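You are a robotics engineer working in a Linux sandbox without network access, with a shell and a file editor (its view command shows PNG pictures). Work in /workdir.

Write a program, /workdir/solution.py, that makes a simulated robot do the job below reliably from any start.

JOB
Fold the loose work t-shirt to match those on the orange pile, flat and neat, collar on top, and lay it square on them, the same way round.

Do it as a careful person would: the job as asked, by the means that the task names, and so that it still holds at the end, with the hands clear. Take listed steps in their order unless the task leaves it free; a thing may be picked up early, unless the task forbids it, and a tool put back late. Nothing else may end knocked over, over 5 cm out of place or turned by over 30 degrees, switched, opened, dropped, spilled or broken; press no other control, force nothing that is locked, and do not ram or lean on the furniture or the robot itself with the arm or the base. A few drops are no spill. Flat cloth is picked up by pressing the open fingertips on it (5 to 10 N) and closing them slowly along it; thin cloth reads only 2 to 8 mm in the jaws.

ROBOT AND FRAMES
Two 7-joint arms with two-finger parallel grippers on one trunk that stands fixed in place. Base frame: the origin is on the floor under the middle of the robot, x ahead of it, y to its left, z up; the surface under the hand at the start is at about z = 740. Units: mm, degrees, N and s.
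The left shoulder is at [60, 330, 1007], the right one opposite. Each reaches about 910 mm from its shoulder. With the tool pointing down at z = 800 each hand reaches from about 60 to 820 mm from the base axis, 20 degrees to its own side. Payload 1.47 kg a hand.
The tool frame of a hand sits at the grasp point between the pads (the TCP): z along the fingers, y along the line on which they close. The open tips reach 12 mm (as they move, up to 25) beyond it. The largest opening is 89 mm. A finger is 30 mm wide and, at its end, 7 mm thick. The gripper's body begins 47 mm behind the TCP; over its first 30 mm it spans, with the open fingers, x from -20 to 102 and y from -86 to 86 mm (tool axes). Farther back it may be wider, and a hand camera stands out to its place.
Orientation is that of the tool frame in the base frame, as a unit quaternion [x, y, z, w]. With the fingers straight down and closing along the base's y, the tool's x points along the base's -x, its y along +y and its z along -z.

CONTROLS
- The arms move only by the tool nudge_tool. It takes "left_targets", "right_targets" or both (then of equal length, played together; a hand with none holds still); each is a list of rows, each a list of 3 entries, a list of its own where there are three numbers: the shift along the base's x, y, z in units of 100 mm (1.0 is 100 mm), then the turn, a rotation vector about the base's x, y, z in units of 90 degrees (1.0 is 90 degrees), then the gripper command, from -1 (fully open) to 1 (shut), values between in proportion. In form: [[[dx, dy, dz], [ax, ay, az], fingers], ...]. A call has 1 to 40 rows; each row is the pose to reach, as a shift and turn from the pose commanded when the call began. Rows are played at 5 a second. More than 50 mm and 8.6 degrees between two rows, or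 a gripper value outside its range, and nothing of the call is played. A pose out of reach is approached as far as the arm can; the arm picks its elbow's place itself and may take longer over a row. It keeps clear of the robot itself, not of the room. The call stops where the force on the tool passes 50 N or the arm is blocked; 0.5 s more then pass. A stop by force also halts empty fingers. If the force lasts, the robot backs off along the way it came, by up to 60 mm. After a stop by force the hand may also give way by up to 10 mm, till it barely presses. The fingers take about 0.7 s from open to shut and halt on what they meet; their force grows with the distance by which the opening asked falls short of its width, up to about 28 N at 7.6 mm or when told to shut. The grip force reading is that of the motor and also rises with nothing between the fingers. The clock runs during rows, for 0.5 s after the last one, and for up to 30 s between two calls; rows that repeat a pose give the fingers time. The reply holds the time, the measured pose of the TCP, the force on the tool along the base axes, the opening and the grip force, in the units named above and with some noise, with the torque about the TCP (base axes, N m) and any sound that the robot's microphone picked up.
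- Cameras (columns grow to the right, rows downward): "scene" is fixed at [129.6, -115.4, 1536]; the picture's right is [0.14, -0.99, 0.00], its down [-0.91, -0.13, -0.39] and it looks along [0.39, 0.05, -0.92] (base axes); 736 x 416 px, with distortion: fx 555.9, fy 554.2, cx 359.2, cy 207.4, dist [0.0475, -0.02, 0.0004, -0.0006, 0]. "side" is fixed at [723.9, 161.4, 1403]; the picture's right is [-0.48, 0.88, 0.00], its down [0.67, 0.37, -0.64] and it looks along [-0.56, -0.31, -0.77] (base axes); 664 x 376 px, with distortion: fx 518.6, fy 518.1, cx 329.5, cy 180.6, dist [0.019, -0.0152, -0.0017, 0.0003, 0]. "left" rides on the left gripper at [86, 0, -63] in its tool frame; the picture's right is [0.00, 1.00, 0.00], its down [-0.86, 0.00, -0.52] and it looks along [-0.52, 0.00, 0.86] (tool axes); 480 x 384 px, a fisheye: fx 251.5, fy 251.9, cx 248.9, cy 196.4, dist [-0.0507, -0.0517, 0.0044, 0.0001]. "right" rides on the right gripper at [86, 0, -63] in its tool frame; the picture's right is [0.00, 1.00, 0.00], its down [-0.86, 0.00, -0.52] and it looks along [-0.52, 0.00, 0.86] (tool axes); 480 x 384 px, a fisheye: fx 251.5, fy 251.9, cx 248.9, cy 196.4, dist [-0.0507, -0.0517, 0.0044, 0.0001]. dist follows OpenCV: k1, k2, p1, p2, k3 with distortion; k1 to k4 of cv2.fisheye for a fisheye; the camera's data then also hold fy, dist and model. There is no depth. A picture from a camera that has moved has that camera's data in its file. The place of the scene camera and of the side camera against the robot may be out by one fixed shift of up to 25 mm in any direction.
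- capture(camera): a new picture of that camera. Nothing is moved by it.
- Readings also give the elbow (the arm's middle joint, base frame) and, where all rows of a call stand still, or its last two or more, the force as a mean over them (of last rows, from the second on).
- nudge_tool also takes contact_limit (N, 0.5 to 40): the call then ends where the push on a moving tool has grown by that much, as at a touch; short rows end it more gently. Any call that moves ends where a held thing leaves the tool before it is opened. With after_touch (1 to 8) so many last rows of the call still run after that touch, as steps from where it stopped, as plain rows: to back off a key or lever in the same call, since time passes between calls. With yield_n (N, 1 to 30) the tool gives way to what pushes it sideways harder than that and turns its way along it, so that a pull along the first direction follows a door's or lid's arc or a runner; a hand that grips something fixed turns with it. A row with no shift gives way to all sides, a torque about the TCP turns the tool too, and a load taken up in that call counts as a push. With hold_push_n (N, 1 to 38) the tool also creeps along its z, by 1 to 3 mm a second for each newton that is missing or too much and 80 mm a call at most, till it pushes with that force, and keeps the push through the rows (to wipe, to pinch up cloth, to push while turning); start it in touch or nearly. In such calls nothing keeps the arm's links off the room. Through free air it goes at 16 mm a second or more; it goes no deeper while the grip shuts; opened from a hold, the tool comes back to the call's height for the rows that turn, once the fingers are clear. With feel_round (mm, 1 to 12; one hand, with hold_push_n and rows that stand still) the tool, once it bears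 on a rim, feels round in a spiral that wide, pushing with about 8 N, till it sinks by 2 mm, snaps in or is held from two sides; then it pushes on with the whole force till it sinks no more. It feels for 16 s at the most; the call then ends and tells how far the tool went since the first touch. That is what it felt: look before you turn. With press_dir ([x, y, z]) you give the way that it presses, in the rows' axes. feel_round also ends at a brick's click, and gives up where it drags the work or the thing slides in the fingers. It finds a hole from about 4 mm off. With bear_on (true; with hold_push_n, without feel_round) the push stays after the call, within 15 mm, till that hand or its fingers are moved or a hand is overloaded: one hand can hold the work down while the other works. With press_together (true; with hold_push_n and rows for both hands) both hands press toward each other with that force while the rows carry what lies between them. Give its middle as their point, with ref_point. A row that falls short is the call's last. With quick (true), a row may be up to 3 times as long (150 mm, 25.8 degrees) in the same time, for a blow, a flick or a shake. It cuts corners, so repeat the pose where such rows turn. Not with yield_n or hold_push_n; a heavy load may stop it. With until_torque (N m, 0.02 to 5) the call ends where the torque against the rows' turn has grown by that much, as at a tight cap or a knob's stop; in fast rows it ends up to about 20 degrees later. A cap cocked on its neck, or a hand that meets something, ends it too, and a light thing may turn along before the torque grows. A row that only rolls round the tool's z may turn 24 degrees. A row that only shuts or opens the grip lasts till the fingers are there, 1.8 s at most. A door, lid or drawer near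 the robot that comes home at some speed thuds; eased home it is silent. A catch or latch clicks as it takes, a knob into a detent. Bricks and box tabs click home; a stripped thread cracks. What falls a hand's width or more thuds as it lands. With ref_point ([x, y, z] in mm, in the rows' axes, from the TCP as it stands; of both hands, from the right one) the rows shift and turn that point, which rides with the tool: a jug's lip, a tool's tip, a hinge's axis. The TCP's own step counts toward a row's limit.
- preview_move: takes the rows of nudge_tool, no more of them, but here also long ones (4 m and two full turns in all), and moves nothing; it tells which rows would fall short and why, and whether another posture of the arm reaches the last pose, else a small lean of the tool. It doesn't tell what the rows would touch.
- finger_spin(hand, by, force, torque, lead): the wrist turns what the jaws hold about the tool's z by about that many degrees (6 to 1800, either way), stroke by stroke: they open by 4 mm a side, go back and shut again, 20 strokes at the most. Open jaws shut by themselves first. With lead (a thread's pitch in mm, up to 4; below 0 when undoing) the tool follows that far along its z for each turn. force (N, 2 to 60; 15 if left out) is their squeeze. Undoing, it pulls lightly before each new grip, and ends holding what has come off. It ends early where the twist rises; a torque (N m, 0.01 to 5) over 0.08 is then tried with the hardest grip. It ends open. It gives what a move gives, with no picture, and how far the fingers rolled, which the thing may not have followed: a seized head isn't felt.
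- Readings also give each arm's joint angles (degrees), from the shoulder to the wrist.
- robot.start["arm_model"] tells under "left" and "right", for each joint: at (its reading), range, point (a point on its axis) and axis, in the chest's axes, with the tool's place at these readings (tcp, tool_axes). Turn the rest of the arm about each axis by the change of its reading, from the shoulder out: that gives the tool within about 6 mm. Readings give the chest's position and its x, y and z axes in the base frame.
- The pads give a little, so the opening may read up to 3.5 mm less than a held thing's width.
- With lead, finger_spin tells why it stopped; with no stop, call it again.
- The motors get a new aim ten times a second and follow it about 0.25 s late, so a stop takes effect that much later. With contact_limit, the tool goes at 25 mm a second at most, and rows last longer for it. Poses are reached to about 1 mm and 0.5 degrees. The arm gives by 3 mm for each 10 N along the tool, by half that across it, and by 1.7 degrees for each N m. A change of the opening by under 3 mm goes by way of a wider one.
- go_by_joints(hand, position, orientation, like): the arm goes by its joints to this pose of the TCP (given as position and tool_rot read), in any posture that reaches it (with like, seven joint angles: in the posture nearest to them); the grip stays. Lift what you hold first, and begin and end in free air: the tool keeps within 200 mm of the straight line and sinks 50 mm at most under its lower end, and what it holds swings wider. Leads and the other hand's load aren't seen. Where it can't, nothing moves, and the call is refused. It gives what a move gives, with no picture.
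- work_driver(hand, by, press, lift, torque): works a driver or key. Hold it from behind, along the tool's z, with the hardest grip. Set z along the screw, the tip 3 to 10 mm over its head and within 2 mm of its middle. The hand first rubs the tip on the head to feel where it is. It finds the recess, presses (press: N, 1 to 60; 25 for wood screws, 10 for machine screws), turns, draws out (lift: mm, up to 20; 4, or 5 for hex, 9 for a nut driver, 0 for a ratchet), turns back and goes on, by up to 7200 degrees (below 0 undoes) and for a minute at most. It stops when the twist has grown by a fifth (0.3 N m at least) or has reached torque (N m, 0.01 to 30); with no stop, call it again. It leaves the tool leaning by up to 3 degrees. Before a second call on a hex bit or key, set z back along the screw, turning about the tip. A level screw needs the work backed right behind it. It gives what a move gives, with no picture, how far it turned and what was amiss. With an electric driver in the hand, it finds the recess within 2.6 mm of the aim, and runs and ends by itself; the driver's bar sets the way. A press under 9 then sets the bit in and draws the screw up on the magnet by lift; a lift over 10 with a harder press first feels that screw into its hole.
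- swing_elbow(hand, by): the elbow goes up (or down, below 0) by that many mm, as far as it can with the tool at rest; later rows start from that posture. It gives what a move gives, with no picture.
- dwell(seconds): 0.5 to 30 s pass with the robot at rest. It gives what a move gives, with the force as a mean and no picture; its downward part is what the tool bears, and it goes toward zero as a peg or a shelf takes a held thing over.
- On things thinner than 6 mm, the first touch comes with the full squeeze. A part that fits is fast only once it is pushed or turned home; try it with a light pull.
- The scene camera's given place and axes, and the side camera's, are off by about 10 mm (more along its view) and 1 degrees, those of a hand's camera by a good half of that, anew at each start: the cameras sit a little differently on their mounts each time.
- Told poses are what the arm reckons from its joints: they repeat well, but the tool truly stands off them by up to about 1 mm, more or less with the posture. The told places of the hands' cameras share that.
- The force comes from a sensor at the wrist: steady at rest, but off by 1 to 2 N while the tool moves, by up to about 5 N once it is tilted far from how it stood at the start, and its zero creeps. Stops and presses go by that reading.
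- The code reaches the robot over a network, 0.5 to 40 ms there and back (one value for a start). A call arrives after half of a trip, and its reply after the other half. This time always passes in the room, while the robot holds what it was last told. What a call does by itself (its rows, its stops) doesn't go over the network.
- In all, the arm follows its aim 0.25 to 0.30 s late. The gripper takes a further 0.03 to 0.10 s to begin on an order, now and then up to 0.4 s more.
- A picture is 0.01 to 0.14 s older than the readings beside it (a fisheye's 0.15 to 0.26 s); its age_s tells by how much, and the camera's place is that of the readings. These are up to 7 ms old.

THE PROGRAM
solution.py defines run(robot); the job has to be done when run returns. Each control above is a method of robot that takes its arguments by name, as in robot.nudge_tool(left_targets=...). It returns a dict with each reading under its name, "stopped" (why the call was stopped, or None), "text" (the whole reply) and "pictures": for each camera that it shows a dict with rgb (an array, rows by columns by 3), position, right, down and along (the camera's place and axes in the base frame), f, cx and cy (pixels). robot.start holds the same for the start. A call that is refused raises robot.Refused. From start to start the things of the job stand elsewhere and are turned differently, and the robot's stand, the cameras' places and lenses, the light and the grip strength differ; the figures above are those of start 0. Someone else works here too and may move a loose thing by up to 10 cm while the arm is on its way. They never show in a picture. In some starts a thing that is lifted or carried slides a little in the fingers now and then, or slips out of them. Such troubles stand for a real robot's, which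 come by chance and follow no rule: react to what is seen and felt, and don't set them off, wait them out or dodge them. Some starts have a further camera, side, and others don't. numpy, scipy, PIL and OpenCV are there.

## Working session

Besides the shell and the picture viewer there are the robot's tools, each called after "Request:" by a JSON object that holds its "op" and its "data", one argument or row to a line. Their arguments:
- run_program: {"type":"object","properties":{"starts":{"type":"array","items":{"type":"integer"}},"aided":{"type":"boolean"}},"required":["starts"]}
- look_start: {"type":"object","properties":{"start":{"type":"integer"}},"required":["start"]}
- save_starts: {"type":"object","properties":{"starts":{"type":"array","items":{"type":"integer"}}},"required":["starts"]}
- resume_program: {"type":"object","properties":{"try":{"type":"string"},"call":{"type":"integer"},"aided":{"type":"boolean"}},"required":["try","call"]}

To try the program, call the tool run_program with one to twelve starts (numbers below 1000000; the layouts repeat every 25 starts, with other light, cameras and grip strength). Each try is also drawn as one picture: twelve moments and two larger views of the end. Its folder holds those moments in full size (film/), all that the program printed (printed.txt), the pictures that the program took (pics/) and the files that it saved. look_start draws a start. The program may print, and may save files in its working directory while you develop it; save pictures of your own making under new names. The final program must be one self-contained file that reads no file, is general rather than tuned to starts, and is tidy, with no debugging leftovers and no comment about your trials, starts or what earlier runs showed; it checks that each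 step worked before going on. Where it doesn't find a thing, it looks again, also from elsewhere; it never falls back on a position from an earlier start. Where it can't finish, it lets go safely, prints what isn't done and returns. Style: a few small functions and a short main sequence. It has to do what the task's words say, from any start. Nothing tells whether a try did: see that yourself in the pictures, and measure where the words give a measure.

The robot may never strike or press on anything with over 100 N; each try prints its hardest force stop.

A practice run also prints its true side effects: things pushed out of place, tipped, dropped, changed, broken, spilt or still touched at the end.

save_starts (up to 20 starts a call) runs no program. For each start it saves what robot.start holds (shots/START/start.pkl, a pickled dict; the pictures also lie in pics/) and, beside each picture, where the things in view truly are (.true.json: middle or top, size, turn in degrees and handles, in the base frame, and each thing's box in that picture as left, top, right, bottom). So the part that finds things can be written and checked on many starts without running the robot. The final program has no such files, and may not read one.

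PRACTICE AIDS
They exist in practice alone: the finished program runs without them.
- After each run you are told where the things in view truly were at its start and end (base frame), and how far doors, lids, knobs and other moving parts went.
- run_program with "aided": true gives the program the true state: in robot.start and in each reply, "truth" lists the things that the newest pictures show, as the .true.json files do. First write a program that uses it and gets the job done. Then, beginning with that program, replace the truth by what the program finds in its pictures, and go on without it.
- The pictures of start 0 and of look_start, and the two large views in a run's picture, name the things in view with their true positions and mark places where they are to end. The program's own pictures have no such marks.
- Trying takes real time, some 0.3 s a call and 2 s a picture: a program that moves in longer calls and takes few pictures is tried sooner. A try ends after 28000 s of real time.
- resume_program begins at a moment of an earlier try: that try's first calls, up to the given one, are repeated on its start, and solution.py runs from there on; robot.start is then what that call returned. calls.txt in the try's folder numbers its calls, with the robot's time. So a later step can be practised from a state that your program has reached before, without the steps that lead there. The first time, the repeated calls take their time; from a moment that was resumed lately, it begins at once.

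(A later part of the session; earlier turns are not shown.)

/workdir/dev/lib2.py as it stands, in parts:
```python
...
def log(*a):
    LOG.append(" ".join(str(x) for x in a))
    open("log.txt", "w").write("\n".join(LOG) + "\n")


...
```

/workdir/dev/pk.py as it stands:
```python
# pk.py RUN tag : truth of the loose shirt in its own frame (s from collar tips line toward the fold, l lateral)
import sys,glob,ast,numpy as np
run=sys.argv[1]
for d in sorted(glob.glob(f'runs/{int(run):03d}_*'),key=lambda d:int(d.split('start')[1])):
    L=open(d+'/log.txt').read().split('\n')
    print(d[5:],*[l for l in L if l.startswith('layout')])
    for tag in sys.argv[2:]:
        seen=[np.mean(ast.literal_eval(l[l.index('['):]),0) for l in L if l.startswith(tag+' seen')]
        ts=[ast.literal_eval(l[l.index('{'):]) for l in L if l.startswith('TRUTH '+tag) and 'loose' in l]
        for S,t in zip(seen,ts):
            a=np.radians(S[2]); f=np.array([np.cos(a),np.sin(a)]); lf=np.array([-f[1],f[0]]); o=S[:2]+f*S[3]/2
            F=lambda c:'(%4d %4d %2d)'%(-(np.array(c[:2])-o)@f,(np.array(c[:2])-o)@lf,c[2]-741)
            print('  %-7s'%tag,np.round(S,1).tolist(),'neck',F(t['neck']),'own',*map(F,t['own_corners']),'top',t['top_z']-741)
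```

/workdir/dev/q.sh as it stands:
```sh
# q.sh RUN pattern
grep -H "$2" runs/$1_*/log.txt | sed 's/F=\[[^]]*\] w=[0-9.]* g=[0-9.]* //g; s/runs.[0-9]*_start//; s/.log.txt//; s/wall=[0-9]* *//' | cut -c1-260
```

```bash
cd /workdir; python dev/ov.py 24 4 1.2 810 170 800 -620 -80 right:-2; python dev/pk.py 24 strip packet | cut -c1-200; grep -H "TROUBLE\|Error\|Refused" runs/024_*/log.txt | cut -c1-250; bash dev/q.sh 024 "^by\|^L " ; grep -H "^fold pinch\|^hanging" runs/024_*/log.txt | sed 's/q=\[[^]]*\]//g; s/runs.024_start//' | cut -c1-200
```

```text
024_start10 layout 10 {'H': 1, 'F': 1}
  strip   [415.8, 102.6, -90.8, 689.1, 279.5, 0.8] neck ( 675    4  1) own (   4   60 13) (  11  -51  8) ( 543   68  6) ( 532  -53 24) top 28.0
  packet  [454.4, 180.0, -80.4, 396.7, 290.0, -4.2] neck ( 378   -9  1) own ( 383  111 18) (  27  112 13) ( 252   56  4) ( 235  -62 24) top 51.0
024_start11 layout 11 {'H': 2, 'F': 2, 'fs': 180, 'dip': 5}
  strip   [415.7, 78.8, -89.4, 677.8, 277.0, 1.0] neck ( 671    2  1) own (   6   96 11) (  61  -58 25) ( 533   61  4) ( 522  -48 27) top 33.0
  packet  [390.8, 107.0, -94.2, 353.4, 284.6, 0.1] neck ( 315    2  1) own ( 362   98  1) ( 338  -87  1) ( 178   61  4) ( 170  -52 18) top 48.0
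024_start12 layout 12 {'H': 1, 'F': 3, 'back': 25, 'eback': 30}
  strip   [413.2, 94.5, -89.8, 703.7, 276.8, 1.8] neck ( 687   13  1) own (  12   80 22) (  27  -55  7) ( 555   72  4) ( 553  -52 23) top 40.0
  packet  [352.3, 85.2, -108.2, 407.8, 269.8, -4.4] neck ( 389    0  1) own (   2  -95  1) ( 389  -65  9) ( 264   75  4) ( 251  -55 16) top 63.0
024_start13 layout 13 {'H': 2, 'F': 4}
  strip   [412.0, 97.7, -90.8, 709.7, 278.8, 1.2] neck ( 689    9  1) own (  18   64 22) (  28  -46 13) ( 557   75  4) ( 544  -63 27) top 27.0
  packet  [408.4, 120.2, -91.9, 365.6, 287.4, 2.3] neck ( 317    2  1) own ( 355   94  6) ( 334  -96  1) ( 188   68  4) ( 180  -73 17) top 41.0
024_start14 layout 14 {'H': 1, 'F': 5, 'eback': 30, 'arc': 0.5}
  strip   [418.3, 94.1, -90.0, 691.9, 277.2, 1.2] neck ( 677    7  1) own (  14  111 12) (  17  -49  7) ( 542   66  9) ( 527  -38 25) top 33.0
  packet  [428.4, 106.0, -91.8, 363.9, 293.0, 1.0] neck ( 328   -4  1) own ( 357  111 15) ( 276  -75 12) ( 198   61  7) ( 177  -45 23) top 48.0
024_start15 layout 15 {'H': 2, 'F': 6, 'back': 25}
  strip   [411.0, 95.6, -89.2, 712.6, 279.3, 0.8] neck ( 688   16  1) own (  18   53 10) (  27  -55  7) ( 554   73  8) ( 542  -60 26) top 27.0
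  packet  [414.0, 124.4, -88.8, 375.3, 289.8, 1.0] neck ( 320    2  1) own ( 366   60  1) ( 349  -61  1) ( 190   63  7) ( 181  -74 19) top 39.0
024_start16 layout 16 {'H': 2, 'F': 7, 'eback': 30, 'fs': 180, 'dip': 5}
  strip   [418.1, 99.2, -91.4, 671.7, 281.8, 0.6] neck ( 666   -6  1) own (   2   80 10) (   8  -42 19) ( 535   56  4) ( 534  -40 22) top 43.0
  packet  [425.4, 120.4, -92.1, 353.2, 285.0, 3.2] neck ( 305    0  1) own ( 362   71  1) ( 328  -94  1) ( 176   63  4) ( 173  -39 16) top 39.0
024_start17 layout 17 {'H': 1, 'F': 8, 'arc': 0.5, 'fs': 180, 'dip': 5}
  strip   [415.0, 95.0, -90.7, 673.3, 278.5, 0.6] neck ( 667    0  1) own (   7   90  9) (  11  -41 19) ( 534   60  4) ( 527  -38 26) top 27.0
  packet  [385.8, 193.6, -105.4, 366.8, 285.4, -1.7] neck ( 354    2  1) own (  16 -133  1) ( 358  -57  5) ( 222   66  4) ( 215  -39 18) top 60.0
024_start18 layout 18 {'H': 2, 'F': 9, 'eback': 15, 'arc': 0.9}
  strip   [412.3, 101.2, -92.3, 680.9, 271.6, 0.0] neck ( 671    2  1) own (   5   52 13) (  13  -34 18) ( 542   67  4) ( 537  -41 24) top 45.0
  packet  [419.7, 122.6, -91.4, 350.2, 277.6, 2.3] neck ( 307    1  1) own ( 343  100  4) ( 349  -38  1) ( 179   64  4) ( 174  -47 15) top 36.0
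024_start20 layout 20 {'H': 1, 'F': 10, 'arc': 0.9}
  strip   [408.5, 101.4, -89.6, 702.0, 275.5, 1.8] neck ( 681   17  1) own (  10   48 13) (  19  -51 15) ( 550   77  4) ( 556  -45 26) top 48.0
  packet  [412.0, 102.2, -89.5, 356.4, 286.9, -0.5] neck ( 316    2  1) own ( 350   88  1) ( 345  -42  8) ( 187   63  4) ( 194  -64 17) top 45.0
024_start21 layout 21 {'H': 2, 'F': 11, 'fs': 180, 'dip': 5}
  strip   [415.8, 101.1, -91.2, 681.3, 274.7, 0.6] neck ( 671    3  1) own (   5   66 14) (   7  -51  9) ( 541   66  4) ( 531  -56 25) top 27.0
  packet  [410.4, 123.1, -91.2, 352.5, 277.1, 1.8] neck ( 307    5  1) own ( 357   54  1) ( 344  -59  1) ( 178   66  4) ( 174  -60 18) top 43.0
024_start23 layout 23 {'H': 1, 'F': 12, 'eback': 25, 'back': 25}
  strip   [421.6, 120.1, -90.3, 677.5, 273.2, 0.4] neck ( 666    4  1) own (   1   68  9) (   5  -40 14) ( 537   71  4) ( 534  -49 27) top 27.0
  packet  [414.4, 120.8, -92.9, 348.7, 286.0, 1.7] neck ( 314   -2  1) own ( 348   81  1) ( 311 -113  2) ( 188   66  4) ( 184  -50 23) top 38.0
runs/024_start10/log.txt:TROUBLE: stopped in row 4 (right hand): the held thing left the tool; the commanded pose is now the measured one []
runs/024_start12/log.txt:    raise Refused(got["refused"])
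runs/024_start12/log.txt:Refused: row 1 steps farther than a row can; nothing moved
runs/024_start17/log.txt:TROUBLE: stopped in row 4 (left hand): the held thing left the tool; the commanded pose is now the measured one []
runs/024_start17/log.txt:TROUBLE: None ['right hand out of reach, approached as far as the arm can: row 2 (row 2: the arm would meet the other arm; short by 29.0 mm and 2.0 degrees)']
runs/024_start21/log.txt:TROUBLE: stopped in row 25 (left hand): the force on the tool passed its limit at 50 N (the readings are from after the stop); the commanded pose is now the measured one []
10:by 260 260 fold [487. -16.]
10:L 450.58477217477156
11:by 158.10198121381688 395 fold [378. -69.]
11:L 335.3429452839571
12:by 195.8517442301204 360 fold [ 289. -108.]
13:by 266.88843033745354 370 fold [402. -63.]
13:L 373.6438201180076
14:by 170.67881160233185 390 fold [423. -76.]
14:L 386.57671660937586
15:by 235 235 fold [418. -63.]
15:L 355.5173141453245
16:by 239.63564027575558 395 fold [419. -56.]
16:L 358.5413192234974
17:by 345 345 fold [337.  17.]
17:L 384.7796557455737
18:by 284.6093992618894 300 fold [416. -52.]
18:L 344.4359929409115
20:by 171.57563161778162 305 fold [414. -76.]
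20:L 383.5588495548583
21:by 240 240 fold [407. -53.]
21:L 351.7650836210805
23:by 137.10222985406585 395 fold [406. -53.]
23:L 353.8035825132072
10/log.txt:fold pinch t=200.1 wall=1321  | l p=[581, 41, 767] F=[-1.0, 0.4, 6.1] w=4.3 g=27.8  | r p=[344, 41, 773] F=[0.9, 1.0, 4.5] w=5.1 g=27.9 
10/log.txt:hanging t=203.9 wall=1394  | l p=[566, 113, 1208] F=[-0.6, 0.1, -0.2] w=4.3 g=28.3  | r p=[337, 70, 1208] F=[-0.4, -0.1, -1.4] w=4.7 g=27.5 
11/log.txt:fold pinch t=197.8 wall=1343  | l p=[484, -76, 776] F=[0.4, 1.2, 7.7] w=8.5 g=27.5  | r p=[248, -52, 772] F=[0.4, 1.9, 7.7] w=7.2 g=24.3 
11/log.txt:hanging t=201.4 wall=1411  | l p=[485, -15, 1206] F=[-0.6, -0.1, -0.4] w=7.2 g=25.4  | r p=[249, -4, 1207] F=[0.3, 0.0, -0.7] w=6.8 g=23.7 
13/log.txt:fold pinch t=179.2 wall=1294  | l p=[512, -32, 773] F=[-1.8, -2.0, 7.8] w=7.5 g=15.0  | r p=[271, -13, 772] F=[0.9, -1.2, 6.6] w=7.5 g=15.3 
13/log.txt:hanging t=182.7 wall=1348  | l p=[512, 33, 1206] F=[-0.9, -0.6, -1.1] w=6.8 g=12.1  | r p=[270, 36, 1207] F=[0.8, 0.2, -0.9] w=6.8 g=13.8 
14/log.txt:fold pinch t=197.8 wall=1514  | l p=[533, -20, 773] F=[-0.5, -0.3, 6.7] w=6.8 g=3.8  | r p=[280, -39, 771] F=[0.0, -0.1, 7.1] w=8.4 g=28.2 
14/log.txt:hanging t=201.2 wall=1570  | l p=[530, 21, 1206] F=[-0.4, 0.1, -1.4] w=3.6 g=27.6  | r p=[279, 23, 1207] F=[0.0, -0.2, -1.3] w=8.4 g=27.9 
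15/log.txt:fold pinch t=178.2 wall=1287  | l p=[520, -46, 773] F=[-0.7, -0.4, 4.5] w=6.4 g=9.9  | r p=[295, -43, 776] F=[0.8, 0.9, 4.0] w=6.4 g=20.0 
15/log.txt:hanging t=181.6 wall=1355  | l p=[517, 17, 1210] F=[-0.6, 0.9, -0.1] w=4.1 g=23.6  | r p=[291, 6, 1210] F=[0.2, -0.1, -0.8] w=6.0 g=18.2 
16/log.txt:fold pinch t=189.5 wall=1459  | l p=[545, -13, 774] F=[-0.1, -1.6, 8.6] w=3.3 g=7.0  | r p=[291, -16, 774] F=[-0.4, -1.2, 9.2] w=4.0 g=9.6 
16/log.txt:hanging t=193.0 wall=1507  | l p=[542, 36, 1203] F=[-0.1, -0.3, -0.6] w=2.4 g=4.9  | r p=[291, 39, 1207] F=[0.1, 0.2, -0.7] w=3.5 g=7.1 
17/log.txt:fold pinch t=193.4 wall=1441  | l p=[463, 11, 774] F=[-0.2, 2.0, 10.9] w=9.6 g=27.5  | r p=[205, 55, 768] F=[-0.3, 1.5, 9.3] w=4.5 g=28.2 
17/log.txt:hanging t=197.2 wall=1500  | l p=[473, 50, 1204] F=[0.0, -0.1, -1.5] w=8.0 g=22.7  | r p=[220, 116, 1206] F=[0.7, 0.0, -0.9] w=4.5 g=28.2 
18/log.txt:fold pinch t=184.5 wall=1285  | l p=[534, -33, 771] F=[-0.6, 0.8, 8.3] w=8.6 g=27.8  | r p=[293, -30, 772] F=[1.9, 0.4, 7.9] w=7.2 g=17.1 
18/log.txt:hanging t=188.0 wall=1334  | l p=[531, 24, 1205] F=[-0.3, -0.2, -1.2] w=7.9 g=26.4  | r p=[291, 24, 1206] F=[1.2, -0.2, -1.1] w=7.2 g=16.2 
20/log.txt:fold pinch t=187.9 wall=1430  | l p=[513, -30, 773] F=[-1.4, -1.9, 8.3] w=8.7 g=26.2  | r p=[274, -21, 770] F=[1.0, -1.2, 7.5] w=8.4 g=19.1 
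20/log.txt:hanging t=191.3 wall=1489  | l p=[510, 36, 1204] F=[-0.6, 0.0, -1.3] w=8.1 g=22.8  | r p=[271, 26, 1207] F=[0.8, 0.1, -0.5] w=8.1 g=17.1 
21/log.txt:fold pinch t=183.8 wall=1373  | l p=[527, -26, 774] F=[0.3, 0.3, 6.0] w=3.2 g=5.9  | r p=[277, -16, 775] F=[0.4, -0.8, 5.7] w=6.8 g=3.7 
21/log.txt:hanging t=187.3 wall=1424  | l p=[524, 30, 1208] F=[-0.2, 0.3, -1.2] w=1.6 g=28.2  | r p=[276, 30, 1209] F=[0.3, 0.2, -0.5] w=2.0 g=26.9 
23/log.txt:fold pinch t=197.9 wall=1516  | l p=[516, -38, 774] F=[-1.4, 0.1, 8.2] w=9.3 g=21.4  | r p=[277, -20, 772] F=[0.5, -0.5, 6.0] w=9.3 g=21.9 
23/log.txt:hanging t=201.3 wall=1576  | l p=[515, 23, 1206] F=[-0.6, -0.2, -0.8] w=7.5 g=19.5  | r p=[278, 30, 1207] F=[0.6, -0.9, -0.9] w=8.4 g=19.9 
```

View /workdir/dev/m.png

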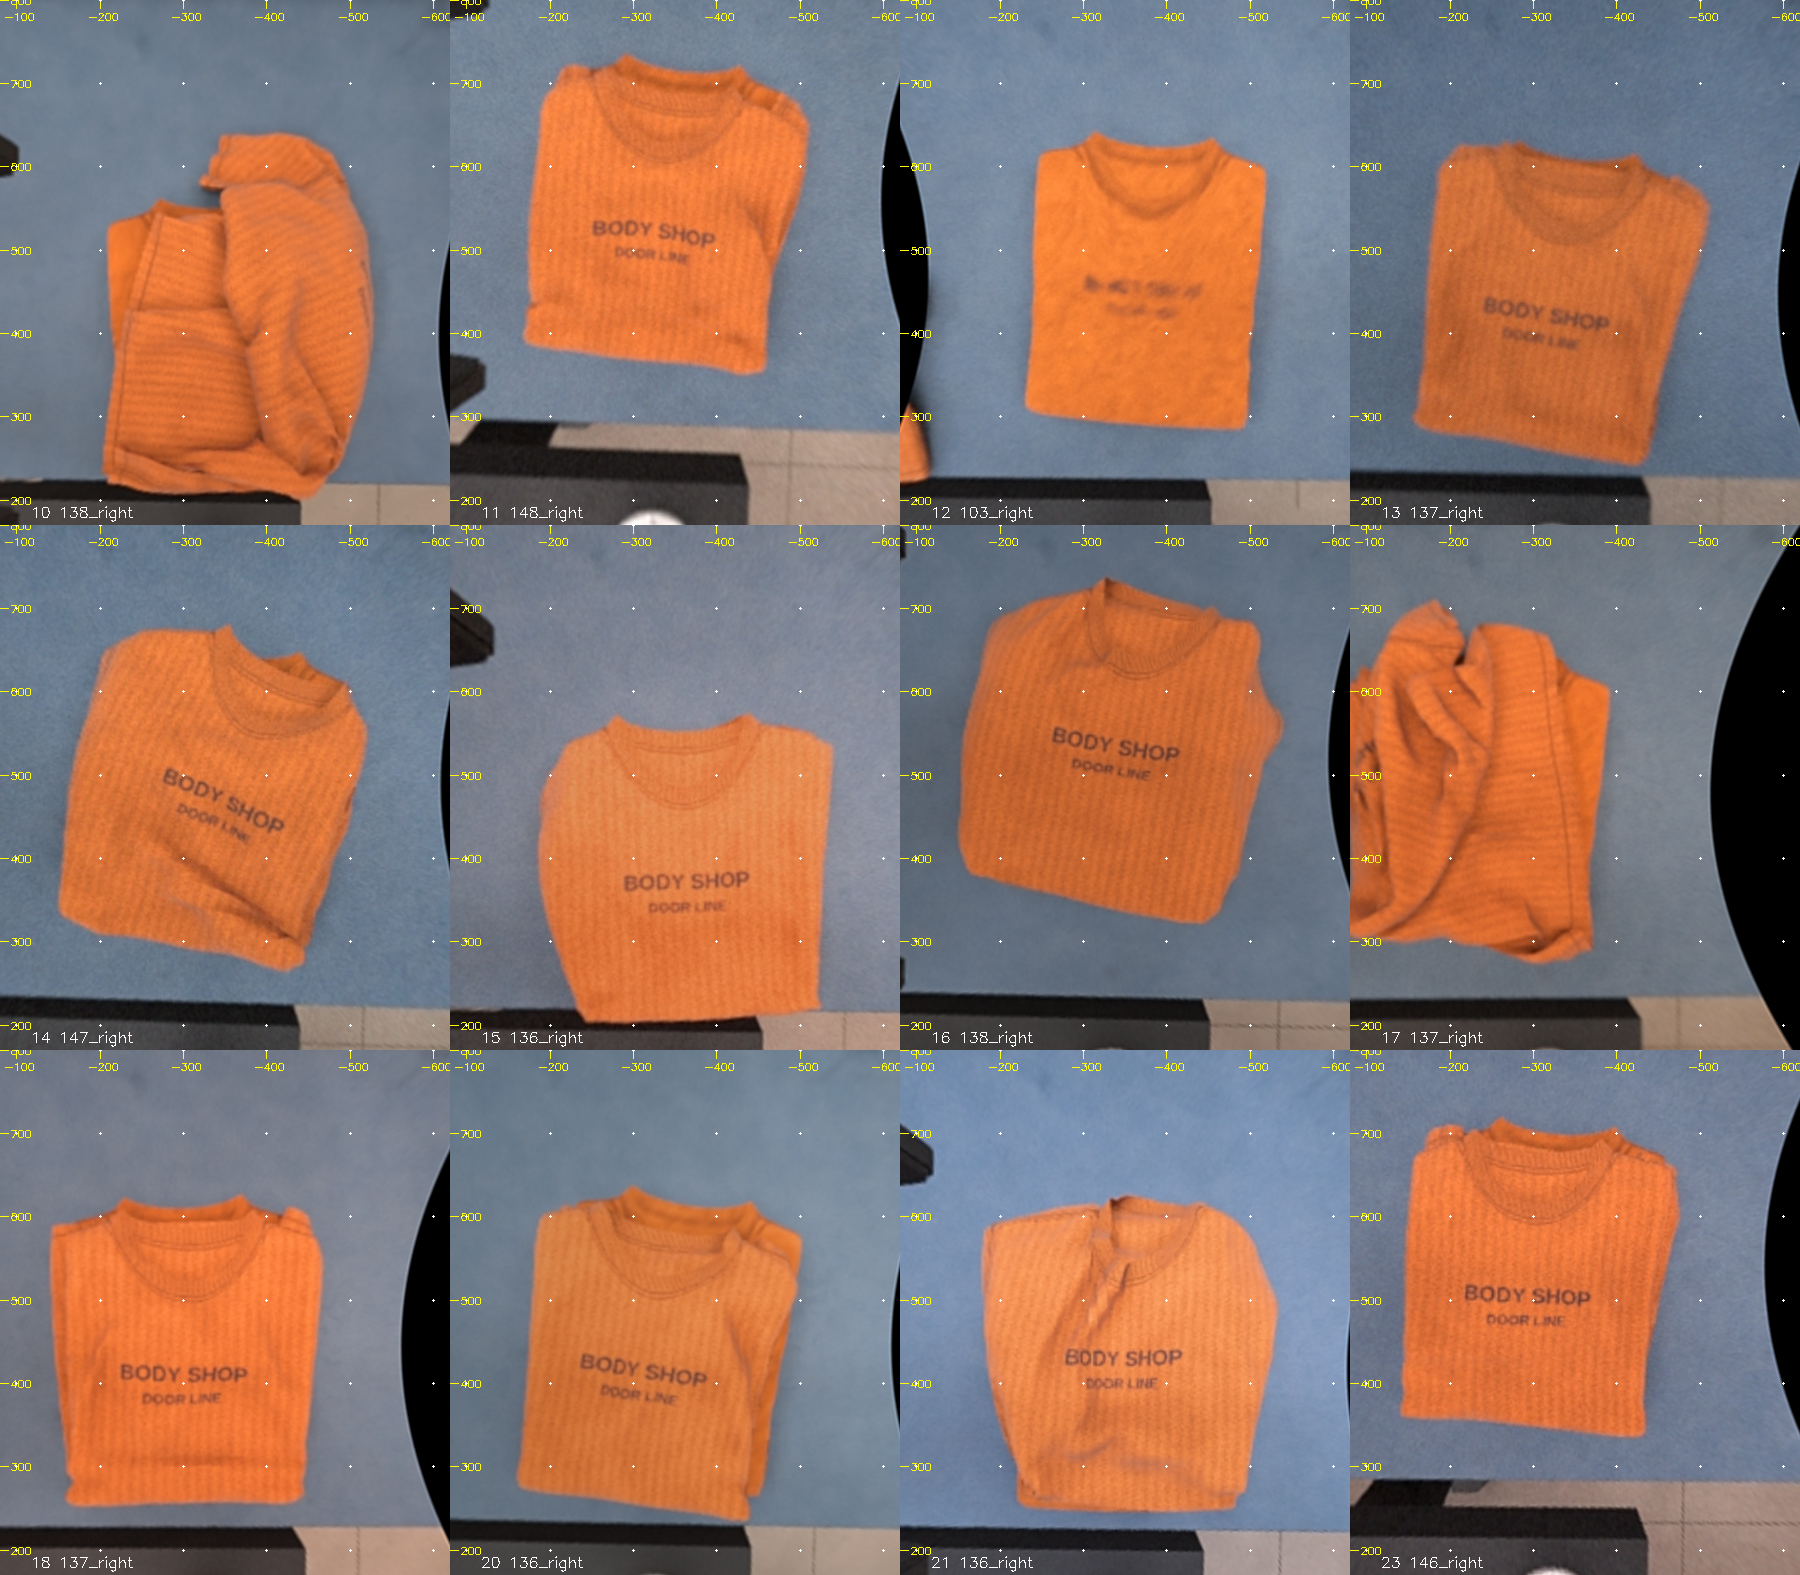

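```bash
cd /workdir; cat > dev/rel.py <<'E'
import sys,glob,re,ast,numpy as np
run=sys.argv[1]; tags=sys.argv[2:]
for d in sorted(glob.glob(f'runs/{int(run):03d}_*'),key=lambda d:int(d.split('start')[1])):
    L=open(d+'/log.txt').read().split('\n')
    print(d[5:],*[l for l in L if l.startswith('layout')])
    p=None
    for l in L:
        if l.startswith('TRUTH') and 'folded' in l:
            q=ast.literal_eval(l[l.index('{'):])
            if q['centre'][2]>780: p=q
    for tag in tags:
        ps=[ast.literal_eval(l[l.index('{'):]) for l in L if l.startswith('TRUTH '+tag) and 'folded' in l]
        ps=[q for q in ps if q['centre'][2]>780]
        if not ps: ps=[ast.literal_eval(l[l.index('{'):]) for l in L if l.startswith('TRUTH near') and 'folded' in l]
        if not ps: continue
        p=max(ps,key=lambda x:x['centre'][2]); P=np.array(p['centre'][:2]); a=np.radians(p['yaw']+90); f=np.array([np.cos(a),np.sin(a)]); lft=np.array([-f[1],f[0]])
        F=lambda c:'(%4d %4d %3d)'%((c[:2]-P)@f,(c[:2]-P)@lft,c[2]-799)
        for l in L:
            if l.startswith('TRUTH '+tag) and 'loose' in l:
                t=ast.literal_eval(l[l.index('{'):])
                print('  %-8s neck'%tag,F(np.array(t['neck'])),'own',*[F(np.array(c)) for c in t['own_corners']],'| corners',*[F(np.array(c)) for c in t['corners']],'top',t['top_z']-799)
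E
python dev/rel.py 24 over landed placed back | grep -A4 "start11\|start13\|start18\|start20\|start23\|start15"; grep -v TRUTH runs/024_start12/log.txt | tail -22 | cut -c1-250;  grep -v TRUTH runs/024_start21/log.txt | grep -B2 -A2 TROUBLE | cut -c1-250; grep -H "^hem pinch\|^drawn\|^upright\|^halved" runs/024_*/log.txt | sed 's/q=\[[^]]*\]//g; s/runs.024_start//; s/F=\[[^]]*\]//g' | cut -c1-200
```

```text
024_start11 layout 11 {'H': 2, 'F': 2, 'fs': 180, 'dip': 5}
  over     neck ( 205   22  71) own ( 207  119  34) ( 187 -125  38) ( 206  -13 148) ( 181   13 173) | corners ( 130 -129  75) ( 197 -142 109) ( 240  152  95) ( 167  149 358) top 384.0
  landed   neck ( 126   14   8) own ( 143  139   8) ( 137 -133   7) (  45  -14  23) (  29   16  15) | corners (-157 -140  29) ( 133 -144   5) ( 136  147   3) (-166  147  30) top 54.0
  placed   neck ( 127   14   7) own ( 143  139   8) ( 138 -133   7) (  46  -13  21) (  29   16  13) | corners (-183 -127  28) ( 133 -144   5) ( 136  147   2) (-183  150   8) top 41.0
  back     neck ( 127   12   6) own ( 144  138   9) ( 136 -135   7) (  46  -15  19) (  30   15  12) | corners (-184 -127  28) ( 131 -147   4) ( 137  146   3) (-181  152   9) top 41.0
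--
024_start13 layout 13 {'H': 2, 'F': 4}
  over     neck ( 240   16 100) own ( 227   89  69) ( 216 -106  72) ( 223   46 199) ( 206  -40 209) | corners ( 154 -120  89) ( 237 -130 130) ( 270  146 116) ( 171  147  84) top 422.0
  landed   neck ( 139    5   5) own ( 157  105   7) ( 145 -130   6) (  42   37  10) (  25  -45   5) | corners (-159 -128  34) ( 132 -153   5) ( 152  146 -12) (-154  150  24) top 50.0
  placed   neck ( 139    5   4) own ( 157  105   7) ( 145 -130   6) (  42   37  10) (  25  -45   5) | corners (-179 -115  27) ( 132 -153   5) ( 152  146 -13) (-167  147  12) top 41.0
  back     neck ( 139    6   4) own ( 157  106   7) ( 145 -130   6) (  41   37   9) (  25  -45   5) | corners (-179 -116  26) ( 133 -153   5) ( 151  147 -12) (-168  146  12) top 40.0
--
024_start15 layout 15 {'H': 2, 'F': 6, 'back': 25}
  over     neck ( 222    2  64) own ( 185  183  36) ( 216  -95  47) ( 199   14 154) ( 210   80  92) | corners ( 143 -110  70) ( 231 -158  96) ( 296  167 101) ( 189  186  48) top 396.0
  landed   neck ( 156    1   4) own ( 141  143 -49) ( 153 -110   9) (  60   16   5) ( 117   94   7) | corners (-162  142  15) (-160 -132  33) ( 134 -157   0) ( 143  172 -47) top 43.0
  placed   neck ( 156    1   4) own ( 141  143 -49) ( 153 -110   9) (  61   16   5) ( 117   94   7) | corners (-158  147  10) (-171 -130  14) ( 134 -157  -1) ( 143  173 -47) top 35.0
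  back     neck ( 154   15   5) own ( 141  148 -50) ( 153 -108   9) (  59   21   5) ( 116  103   8) | corners (-167  149  13) (-166 -121  29) ( 135 -155   4) ( 144  177 -46) top 41.0
--
024_start18 layout 18 {'H': 2, 'F': 9, 'eback': 15, 'arc': 0.9}
  over     neck ( 235    0  69) own ( 229   88  48) ( 211 -103  37) ( 224   19 165) ( 210  -12 200) | corners ( 167 -116  48) ( 218 -142 116) ( 249  122 289) ( 185  147  88) top 394.0
  landed   neck ( 131   -3   7) own ( 141   99   7) ( 150 -121  14) (  40   10  21) (   3  -13  14) | corners (-160  145  24) (-161 -136  36) ( 140 -145  12) ( 132  159  -2) top 53.0
  placed   neck ( 131   -3   7) own ( 141   99   7) ( 150 -121  14) (  41   10  21) (   3  -13  14) | corners (-178  141  19) (-179 -131  24) ( 141 -145  12) ( 132  158  -2) top 34.0
  back     neck ( 132   -3   7) own ( 142  100   7) ( 151 -122  14) (  41   10  20) (   4  -14  14) | corners (-178  141  19) (-179 -133  24) ( 141 -145  12) ( 131  159  -1) top 34.0
024_start20 layout 20 {'H': 1, 'F': 10, 'arc': 0.9}
  over     neck ( 230   27 125) own ( 250  117  99) ( 222  -83  93) ( 223   13 198) ( 199  -17 210) | corners ( 154 -113 110) ( 217 -125 172) ( 288  139 147) ( 192  150 408) top 438.0
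  landed   neck ( 122   26   2) own ( 130  129   2) ( 130  -86  11) (  48    2  20) (  32  -14   5) | corners (-158 -122  50) ( 113 -121   5) ( 123  159 -11) (-160  152  20) top 56.0
  placed   neck ( 123   26   2) own ( 130  128   2) ( 130  -86  11) (  48    2  20) (  32  -14   5) | corners (-185 -119  28) ( 113 -121   5) ( 123  159 -11) (-193  142  20) top 43.0
  back     neck ( 123   22   2) own ( 130  128   1) ( 130  -88  11) (  47    1  20) (  32  -15   5) | corners (-185 -121  28) ( 112 -123   4) ( 124  159 -10) (-193  141  20) top 43.0
--
024_start23 layout 23 {'H': 1, 'F': 12, 'eback': 25, 'back': 25}
  over     neck ( 227   30  90) own ( 244   97  59) ( 225 -100  66) ( 230   37 178) ( 212   16 181) | corners ( 166 -114 106) ( 248 -116 123) ( 301  126 120) ( 199  152 378) top 405.0
  landed   neck ( 131   21   5) own ( 150  137   6) ( 142  -99   9) (  44   25  21) (  37   -1  13) | corners (-170 -132  42) ( 122 -146  11) ( 139  164 -16) (-170  145  41) top 53.0
  placed   neck ( 131   21   5) own ( 150  137   6) ( 142  -99   9) (  44   25  20) (  37   -1  13) | corners (-179 -134  16) ( 123 -145  10) ( 139  162 -17) (-189  146  26) top 38.0
  back     neck ( 131   19   6) own ( 149  138   6) ( 142 -101   9) (  44   23  19) (  37   -4  12) | corners (-187 -129  18) ( 123 -146  10) ( 136  166 -15) (-189  144  26) top 38.0
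  File "solution.py", line 173, in run
    job(robot)
    ~~~^^^^^^^
  File "solution.py", line 481, in job
    c0, Wd, tw = grip(A, S, 1, spec, "fold")
                 ~~~~^^^^^^^^^^^^^^^^^^^^^^^
  File "solution.py", line 402, in grip
    A.move({h: [reachable(h, pose(at(h, 0)[:2], TABLE + 110, at(h, 0)[3]), most=635)] for h in HANDS}, step=45, gap=width)
    ~~~~~~^^^^^^^^^^^^^^^^^^^^^^^^^^^^^^^^^^^^^^^^^^^^^^^^^^^^^^^^^^^^^^^^^^^^^^^^^^^^^^^^^^^^^^^^^^^^^^^^^^^^^^^^^^^^^^^^
  File "solution.py", line 146, in move
    return self.play(paths, gaps, **kw)
           ~~~~~~~~~^^^^^^^^^^^^^^^^^^^
  File "solution.py", line 121, in play
    self.last = self.robot.nudge_tool(**args, **kw)
                ~~~~~~~~~~~~~~~~~~~~~^^^^^^^^^^^^^^
           ~~~~~~~~~~~~^^
Refused: row 1 steps farther than a row can; nothing moved

hem up t=40.8 wall=165  | l p=[450, 330, 1105] F=[-0.5, -0.3, 0.1] w=88.8 g=0.0 q=[-1, -17, 1, 112, 0, 85, 0] | r p=[328, -172, 1048] F=[0.0, 0.1, -0.4] w=3.2 g=3.5 q=[34, -49, 2, 148, -9, 64, 94]
pinch t=51.5 wall=305  | l p=[629, -91, 767] F=[-0.7, 0.8, 6.4] w=4.0 g=28.1 q=[31, 65, 12, 50, -12, 66, 46] | r p=[328, -173, 1048] F=[-0.1, 0.4, -0.2] w=3.2 g=3.1 q=[34, -49, 2, 148, -9, 64, 94]
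TROUBLE: stopped in row 25 (left hand): the force on the tool passed its limit at 50 N (the readings are from after the stop); the commanded pose is now the measured one []
hang t=57.0 wall=499 stopped in row 25 (left hand): the force on the tool passed its limit at 50 N (the readings are from after the stop); the commanded pose is now the measured one | l p=[562, 403, 1271] F=[-2.6, -1.7, -3.7] w=3.6 g=27.5 q=[6, -22, 
laid t=63.6 wall=677  | l p=[284, 409, 781] F=[0.2, -0.7, 0.0] w=3.2 g=28.1 q=[-8, -23, -16, 175, -14, 27, 79] | r p=[284, -233, 782] F=[0.2, 1.1, 0.0] w=3.2 g=4.9 q=[50, -27, -44, 175, -25, 26, 32]
10/log.txt:hem pinch t=135.3 wall=980  | l p=[527, -241, 770]  w=2.7 g=28.0  | r p=[289, -239, 769]  w=0.4 g=2.1 
10/log.txt:drawn t=136.7 wall=1002 stopped in row 4 (right hand): the held thing left the tool; the commanded pose is now the measured one | l p=[525, -235, 792]  w=2.7 g=27.8  | r p=[286, -237, 802] 
10/log.txt:upright t=140.4 wall=1048  | l p=[541, 18, 1032]  w=3.1 g=27.7  | r p=[291, 22, 1025]  w=0.0 g=0.0 
10/log.txt:halved t=144.4 wall=1097  | l p=[555, 360, 800]  w=3.1 g=27.9  | r p=[306, 361, 800]  w=0.0 g=0.1 
11/log.txt:hem pinch t=140.1 wall=1064  | l p=[523, -242, 773]  w=3.6 g=6.1  | r p=[298, -224, 769]  w=3.2 g=27.6 
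11/log.txt:drawn t=143.2 wall=1108  | l p=[524, -249, 1059]  w=3.2 g=3.8  | r p=[295, -262, 1064]  w=3.2 g=28.1 
11/log.txt:upright t=146.6 wall=1151  | l p=[529, 30, 1026]  w=3.2 g=4.6  | r p=[293, 29, 1026]  w=3.2 g=28.1 
11/log.txt:halved t=149.6 wall=1198  | l p=[516, 259, 800]  w=3.2 g=4.2  | r p=[279, 255, 800]  w=3.2 g=27.2 
12/log.txt:hem pinch t=127.5 wall=1112  | l p=[519, -256, 772]  w=0.0 g=19.6  | r p=[289, -234, 769]  w=2.7 g=27.8 
12/log.txt:drawn t=130.7 wall=1155  | l p=[520, -264, 1059]  w=0.0 g=20.3  | r p=[286, -274, 1064]  w=2.7 g=27.7 
12/log.txt:upright t=134.1 wall=1196  | l p=[527, 16, 1026]  w=0.0 g=20.6  | r p=[287, 15, 1026]  w=2.7 g=27.6 
12/log.txt:halved t=137.4 wall=1240  | l p=[517, 260, 798]  w=0.0 g=19.8  | r p=[277, 259, 798]  w=2.7 g=27.8 
13/log.txt:hem pinch t=121.4 wall=1016  | l p=[525, -222, 769]  w=4.1 g=8.5  | r p=[290, -210, 769]  w=4.1 g=9.0 
13/log.txt:drawn t=124.3 wall=1055  | l p=[523, -236, 1059]  w=3.7 g=8.2  | r p=[286, -242, 1063]  w=3.1 g=8.0 
13/log.txt:upright t=127.7 wall=1093  | l p=[534, 45, 1025]  w=3.7 g=8.5  | r p=[292, 48, 1026]  w=3.1 g=8.1 
13/log.txt:halved t=131.6 wall=1146  | l p=[536, 268, 800]  w=3.7 g=8.5  | r p=[295, 272, 801]  w=3.7 g=7.8 
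14/log.txt:hem pinch t=139.3 wall=1139  | l p=[533, -242, 772]  w=1.9 g=25.6  | r p=[285, -245, 768]  w=2.4 g=10.8 
14/log.txt:drawn t=142.3 wall=1199  | l p=[532, -262, 1059]  w=1.9 g=25.7  | r p=[282, -273, 1064]  w=1.9 g=9.0 
14/log.txt:upright t=144.9 wall=1253  | l p=[541, 19, 1026]  w=1.9 g=25.8  | r p=[284, 18, 1026]  w=1.2 g=7.6 
14/log.txt:halved t=148.1 wall=1292  | l p=[557, 265, 800]  w=1.9 g=25.8  | r p=[300, 266, 800]  w=1.6 g=7.8 
15/log.txt:hem pinch t=119.3 wall=850  | l p=[518, -228, 770]  w=4.3 g=7.9  | r p=[303, -222, 769]  w=4.1 g=6.7 
15/log.txt:drawn t=122.9 wall=905  | l p=[516, -242, 1059]  w=3.6 g=6.9  | r p=[301, -254, 1063]  w=3.2 g=4.7 
15/log.txt:upright t=125.7 wall=941  | l p=[521, 39, 1026]  w=3.6 g=7.0  | r p=[298, 37, 1026]  w=3.2 g=4.5 
15/log.txt:halved t=128.8 wall=993  | l p=[527, 259, 797]  w=3.6 g=7.0  | r p=[306, 256, 798]  w=3.2 g=4.9 
16/log.txt:hem pinch t=132.0 wall=1149  | l p=[543, -219, 771]  w=4.0 g=9.8  | r p=[300, -220, 769]  w=2.9 g=28.3 
16/log.txt:drawn t=135.1 wall=1194  | l p=[541, -239, 1058]  w=4.0 g=9.8  | r p=[296, -244, 1063]  w=2.9 g=28.2 
16/log.txt:upright t=137.8 wall=1228  | l p=[556, 40, 1026]  w=4.0 g=9.6  | r p=[305, 46, 1026]  w=2.9 g=27.8 
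16/log.txt:halved t=140.9 wall=1270  | l p=[557, 265, 800]  w=4.0 g=9.7  | r p=[306, 272, 800]  w=2.9 g=27.4 
17/log.txt:hem pinch t=134.2 wall=1178  | l p=[530, -246, 771]  w=6.4 g=3.0  | r p=[296, -239, 768]  w=2.9 g=26.2 
17/log.txt:drawn t=135.6 wall=1201 stopped in row 4 (left hand): the held thing left the tool; the commanded pose is now the measured one | l p=[531, -236, 799]  w=0.0 g=17.7  | r p=[296, -238, 813]  
17/log.txt:upright t=140.0 wall=1251  | l p=[544, 14, 1035]  w=0.0 g=17.7  | r p=[296, 18, 1024]  w=2.9 g=25.9 
17/log.txt:halved t=144.7 wall=1310  | l p=[541, 367, 799]  w=0.0 g=17.4  | r p=[297, 367, 801]  w=2.9 g=26.1 
18/log.txt:hem pinch t=124.1 wall=945  | l p=[520, -217, 769]  w=3.6 g=28.2  | r p=[295, -208, 769]  w=3.6 g=27.6 
18/log.txt:drawn t=126.9 wall=990  | l p=[517, -234, 1058]  w=3.2 g=27.7  | r p=[291, -236, 1064]  w=3.2 g=28.2 
18/log.txt:upright t=129.7 wall=1027  | l p=[535, 45, 1026]  w=3.2 g=28.1  | r p=[304, 55, 1025]  w=3.2 g=27.8 
18/log.txt:halved t=132.9 wall=1070  | l p=[542, 260, 800]  w=3.2 g=27.4  | r p=[311, 270, 800]  w=3.2 g=27.9 
20/log.txt:hem pinch t=132.2 wall=1190  | l p=[522, -240, 770]  w=3.5 g=11.1  | r p=[286, -233, 769]  w=2.9 g=25.6 
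20/log.txt:drawn t=135.3 wall=1232  | l p=[522, -255, 1059]  w=3.5 g=10.7  | r p=[284, -267, 1065]  w=2.3 g=25.3 
20/log.txt:upright t=138.6 wall=1270  | l p=[527, 26, 1026]  w=3.5 g=11.3  | r p=[283, 24, 1026]  w=2.3 g=25.7 
20/log.txt:halved t=141.6 wall=1309  | l p=[540, 253, 800]  w=3.5 g=11.1  | r p=[296, 252, 800]  w=2.3 g=26.0 
21/log.txt:hem pinch t=123.8 wall=1020  | l p=[522, -227, 769]  w=3.2 g=27.6  | r p=[294, -214, 769]  w=4.0 g=6.9 
21/log.txt:drawn t=126.7 wall=1061  | l p=[520, -240, 1058]  w=3.2 g=28.6  | r p=[290, -246, 1064]  w=3.6 g=5.2 
21/log.txt:upright t=129.5 wall=1094  | l p=[534, 40, 1026]  w=3.2 g=27.8  | r p=[297, 45, 1026]  w=3.6 g=4.6 
21/log.txt:halved t=132.8 wall=1143  | l p=[537, 270, 799]  w=3.2 g=27.7  | r p=[301, 276, 800]  w=3.6 g=5.4 
23/log.txt:hem pinch t=142.9 wall=1231  | l p=[543, -223, 772]  w=2.3 g=21.5  | r p=[298, -219, 769]  w=3.5 g=8.3 
23/log.txt:drawn t=145.7 wall=1268  | l p=[540, -241, 1059]  w=2.0 g=22.3  | r p=[296, -250, 1063]  w=3.2 g=7.8 
23/log.txt:upright t=148.2 wall=1294  | l p=[550, 41, 1026]  w=2.0 g=21.7  | r p=[298, 42, 1026]  w=3.2 g=8.0 
23/log.txt:halved t=151.4 wall=1336  | l p=[546, 261, 798]  w=2.0 g=22.0  | r p=[293, 263, 797]  w=3.2 g=8.5 
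```

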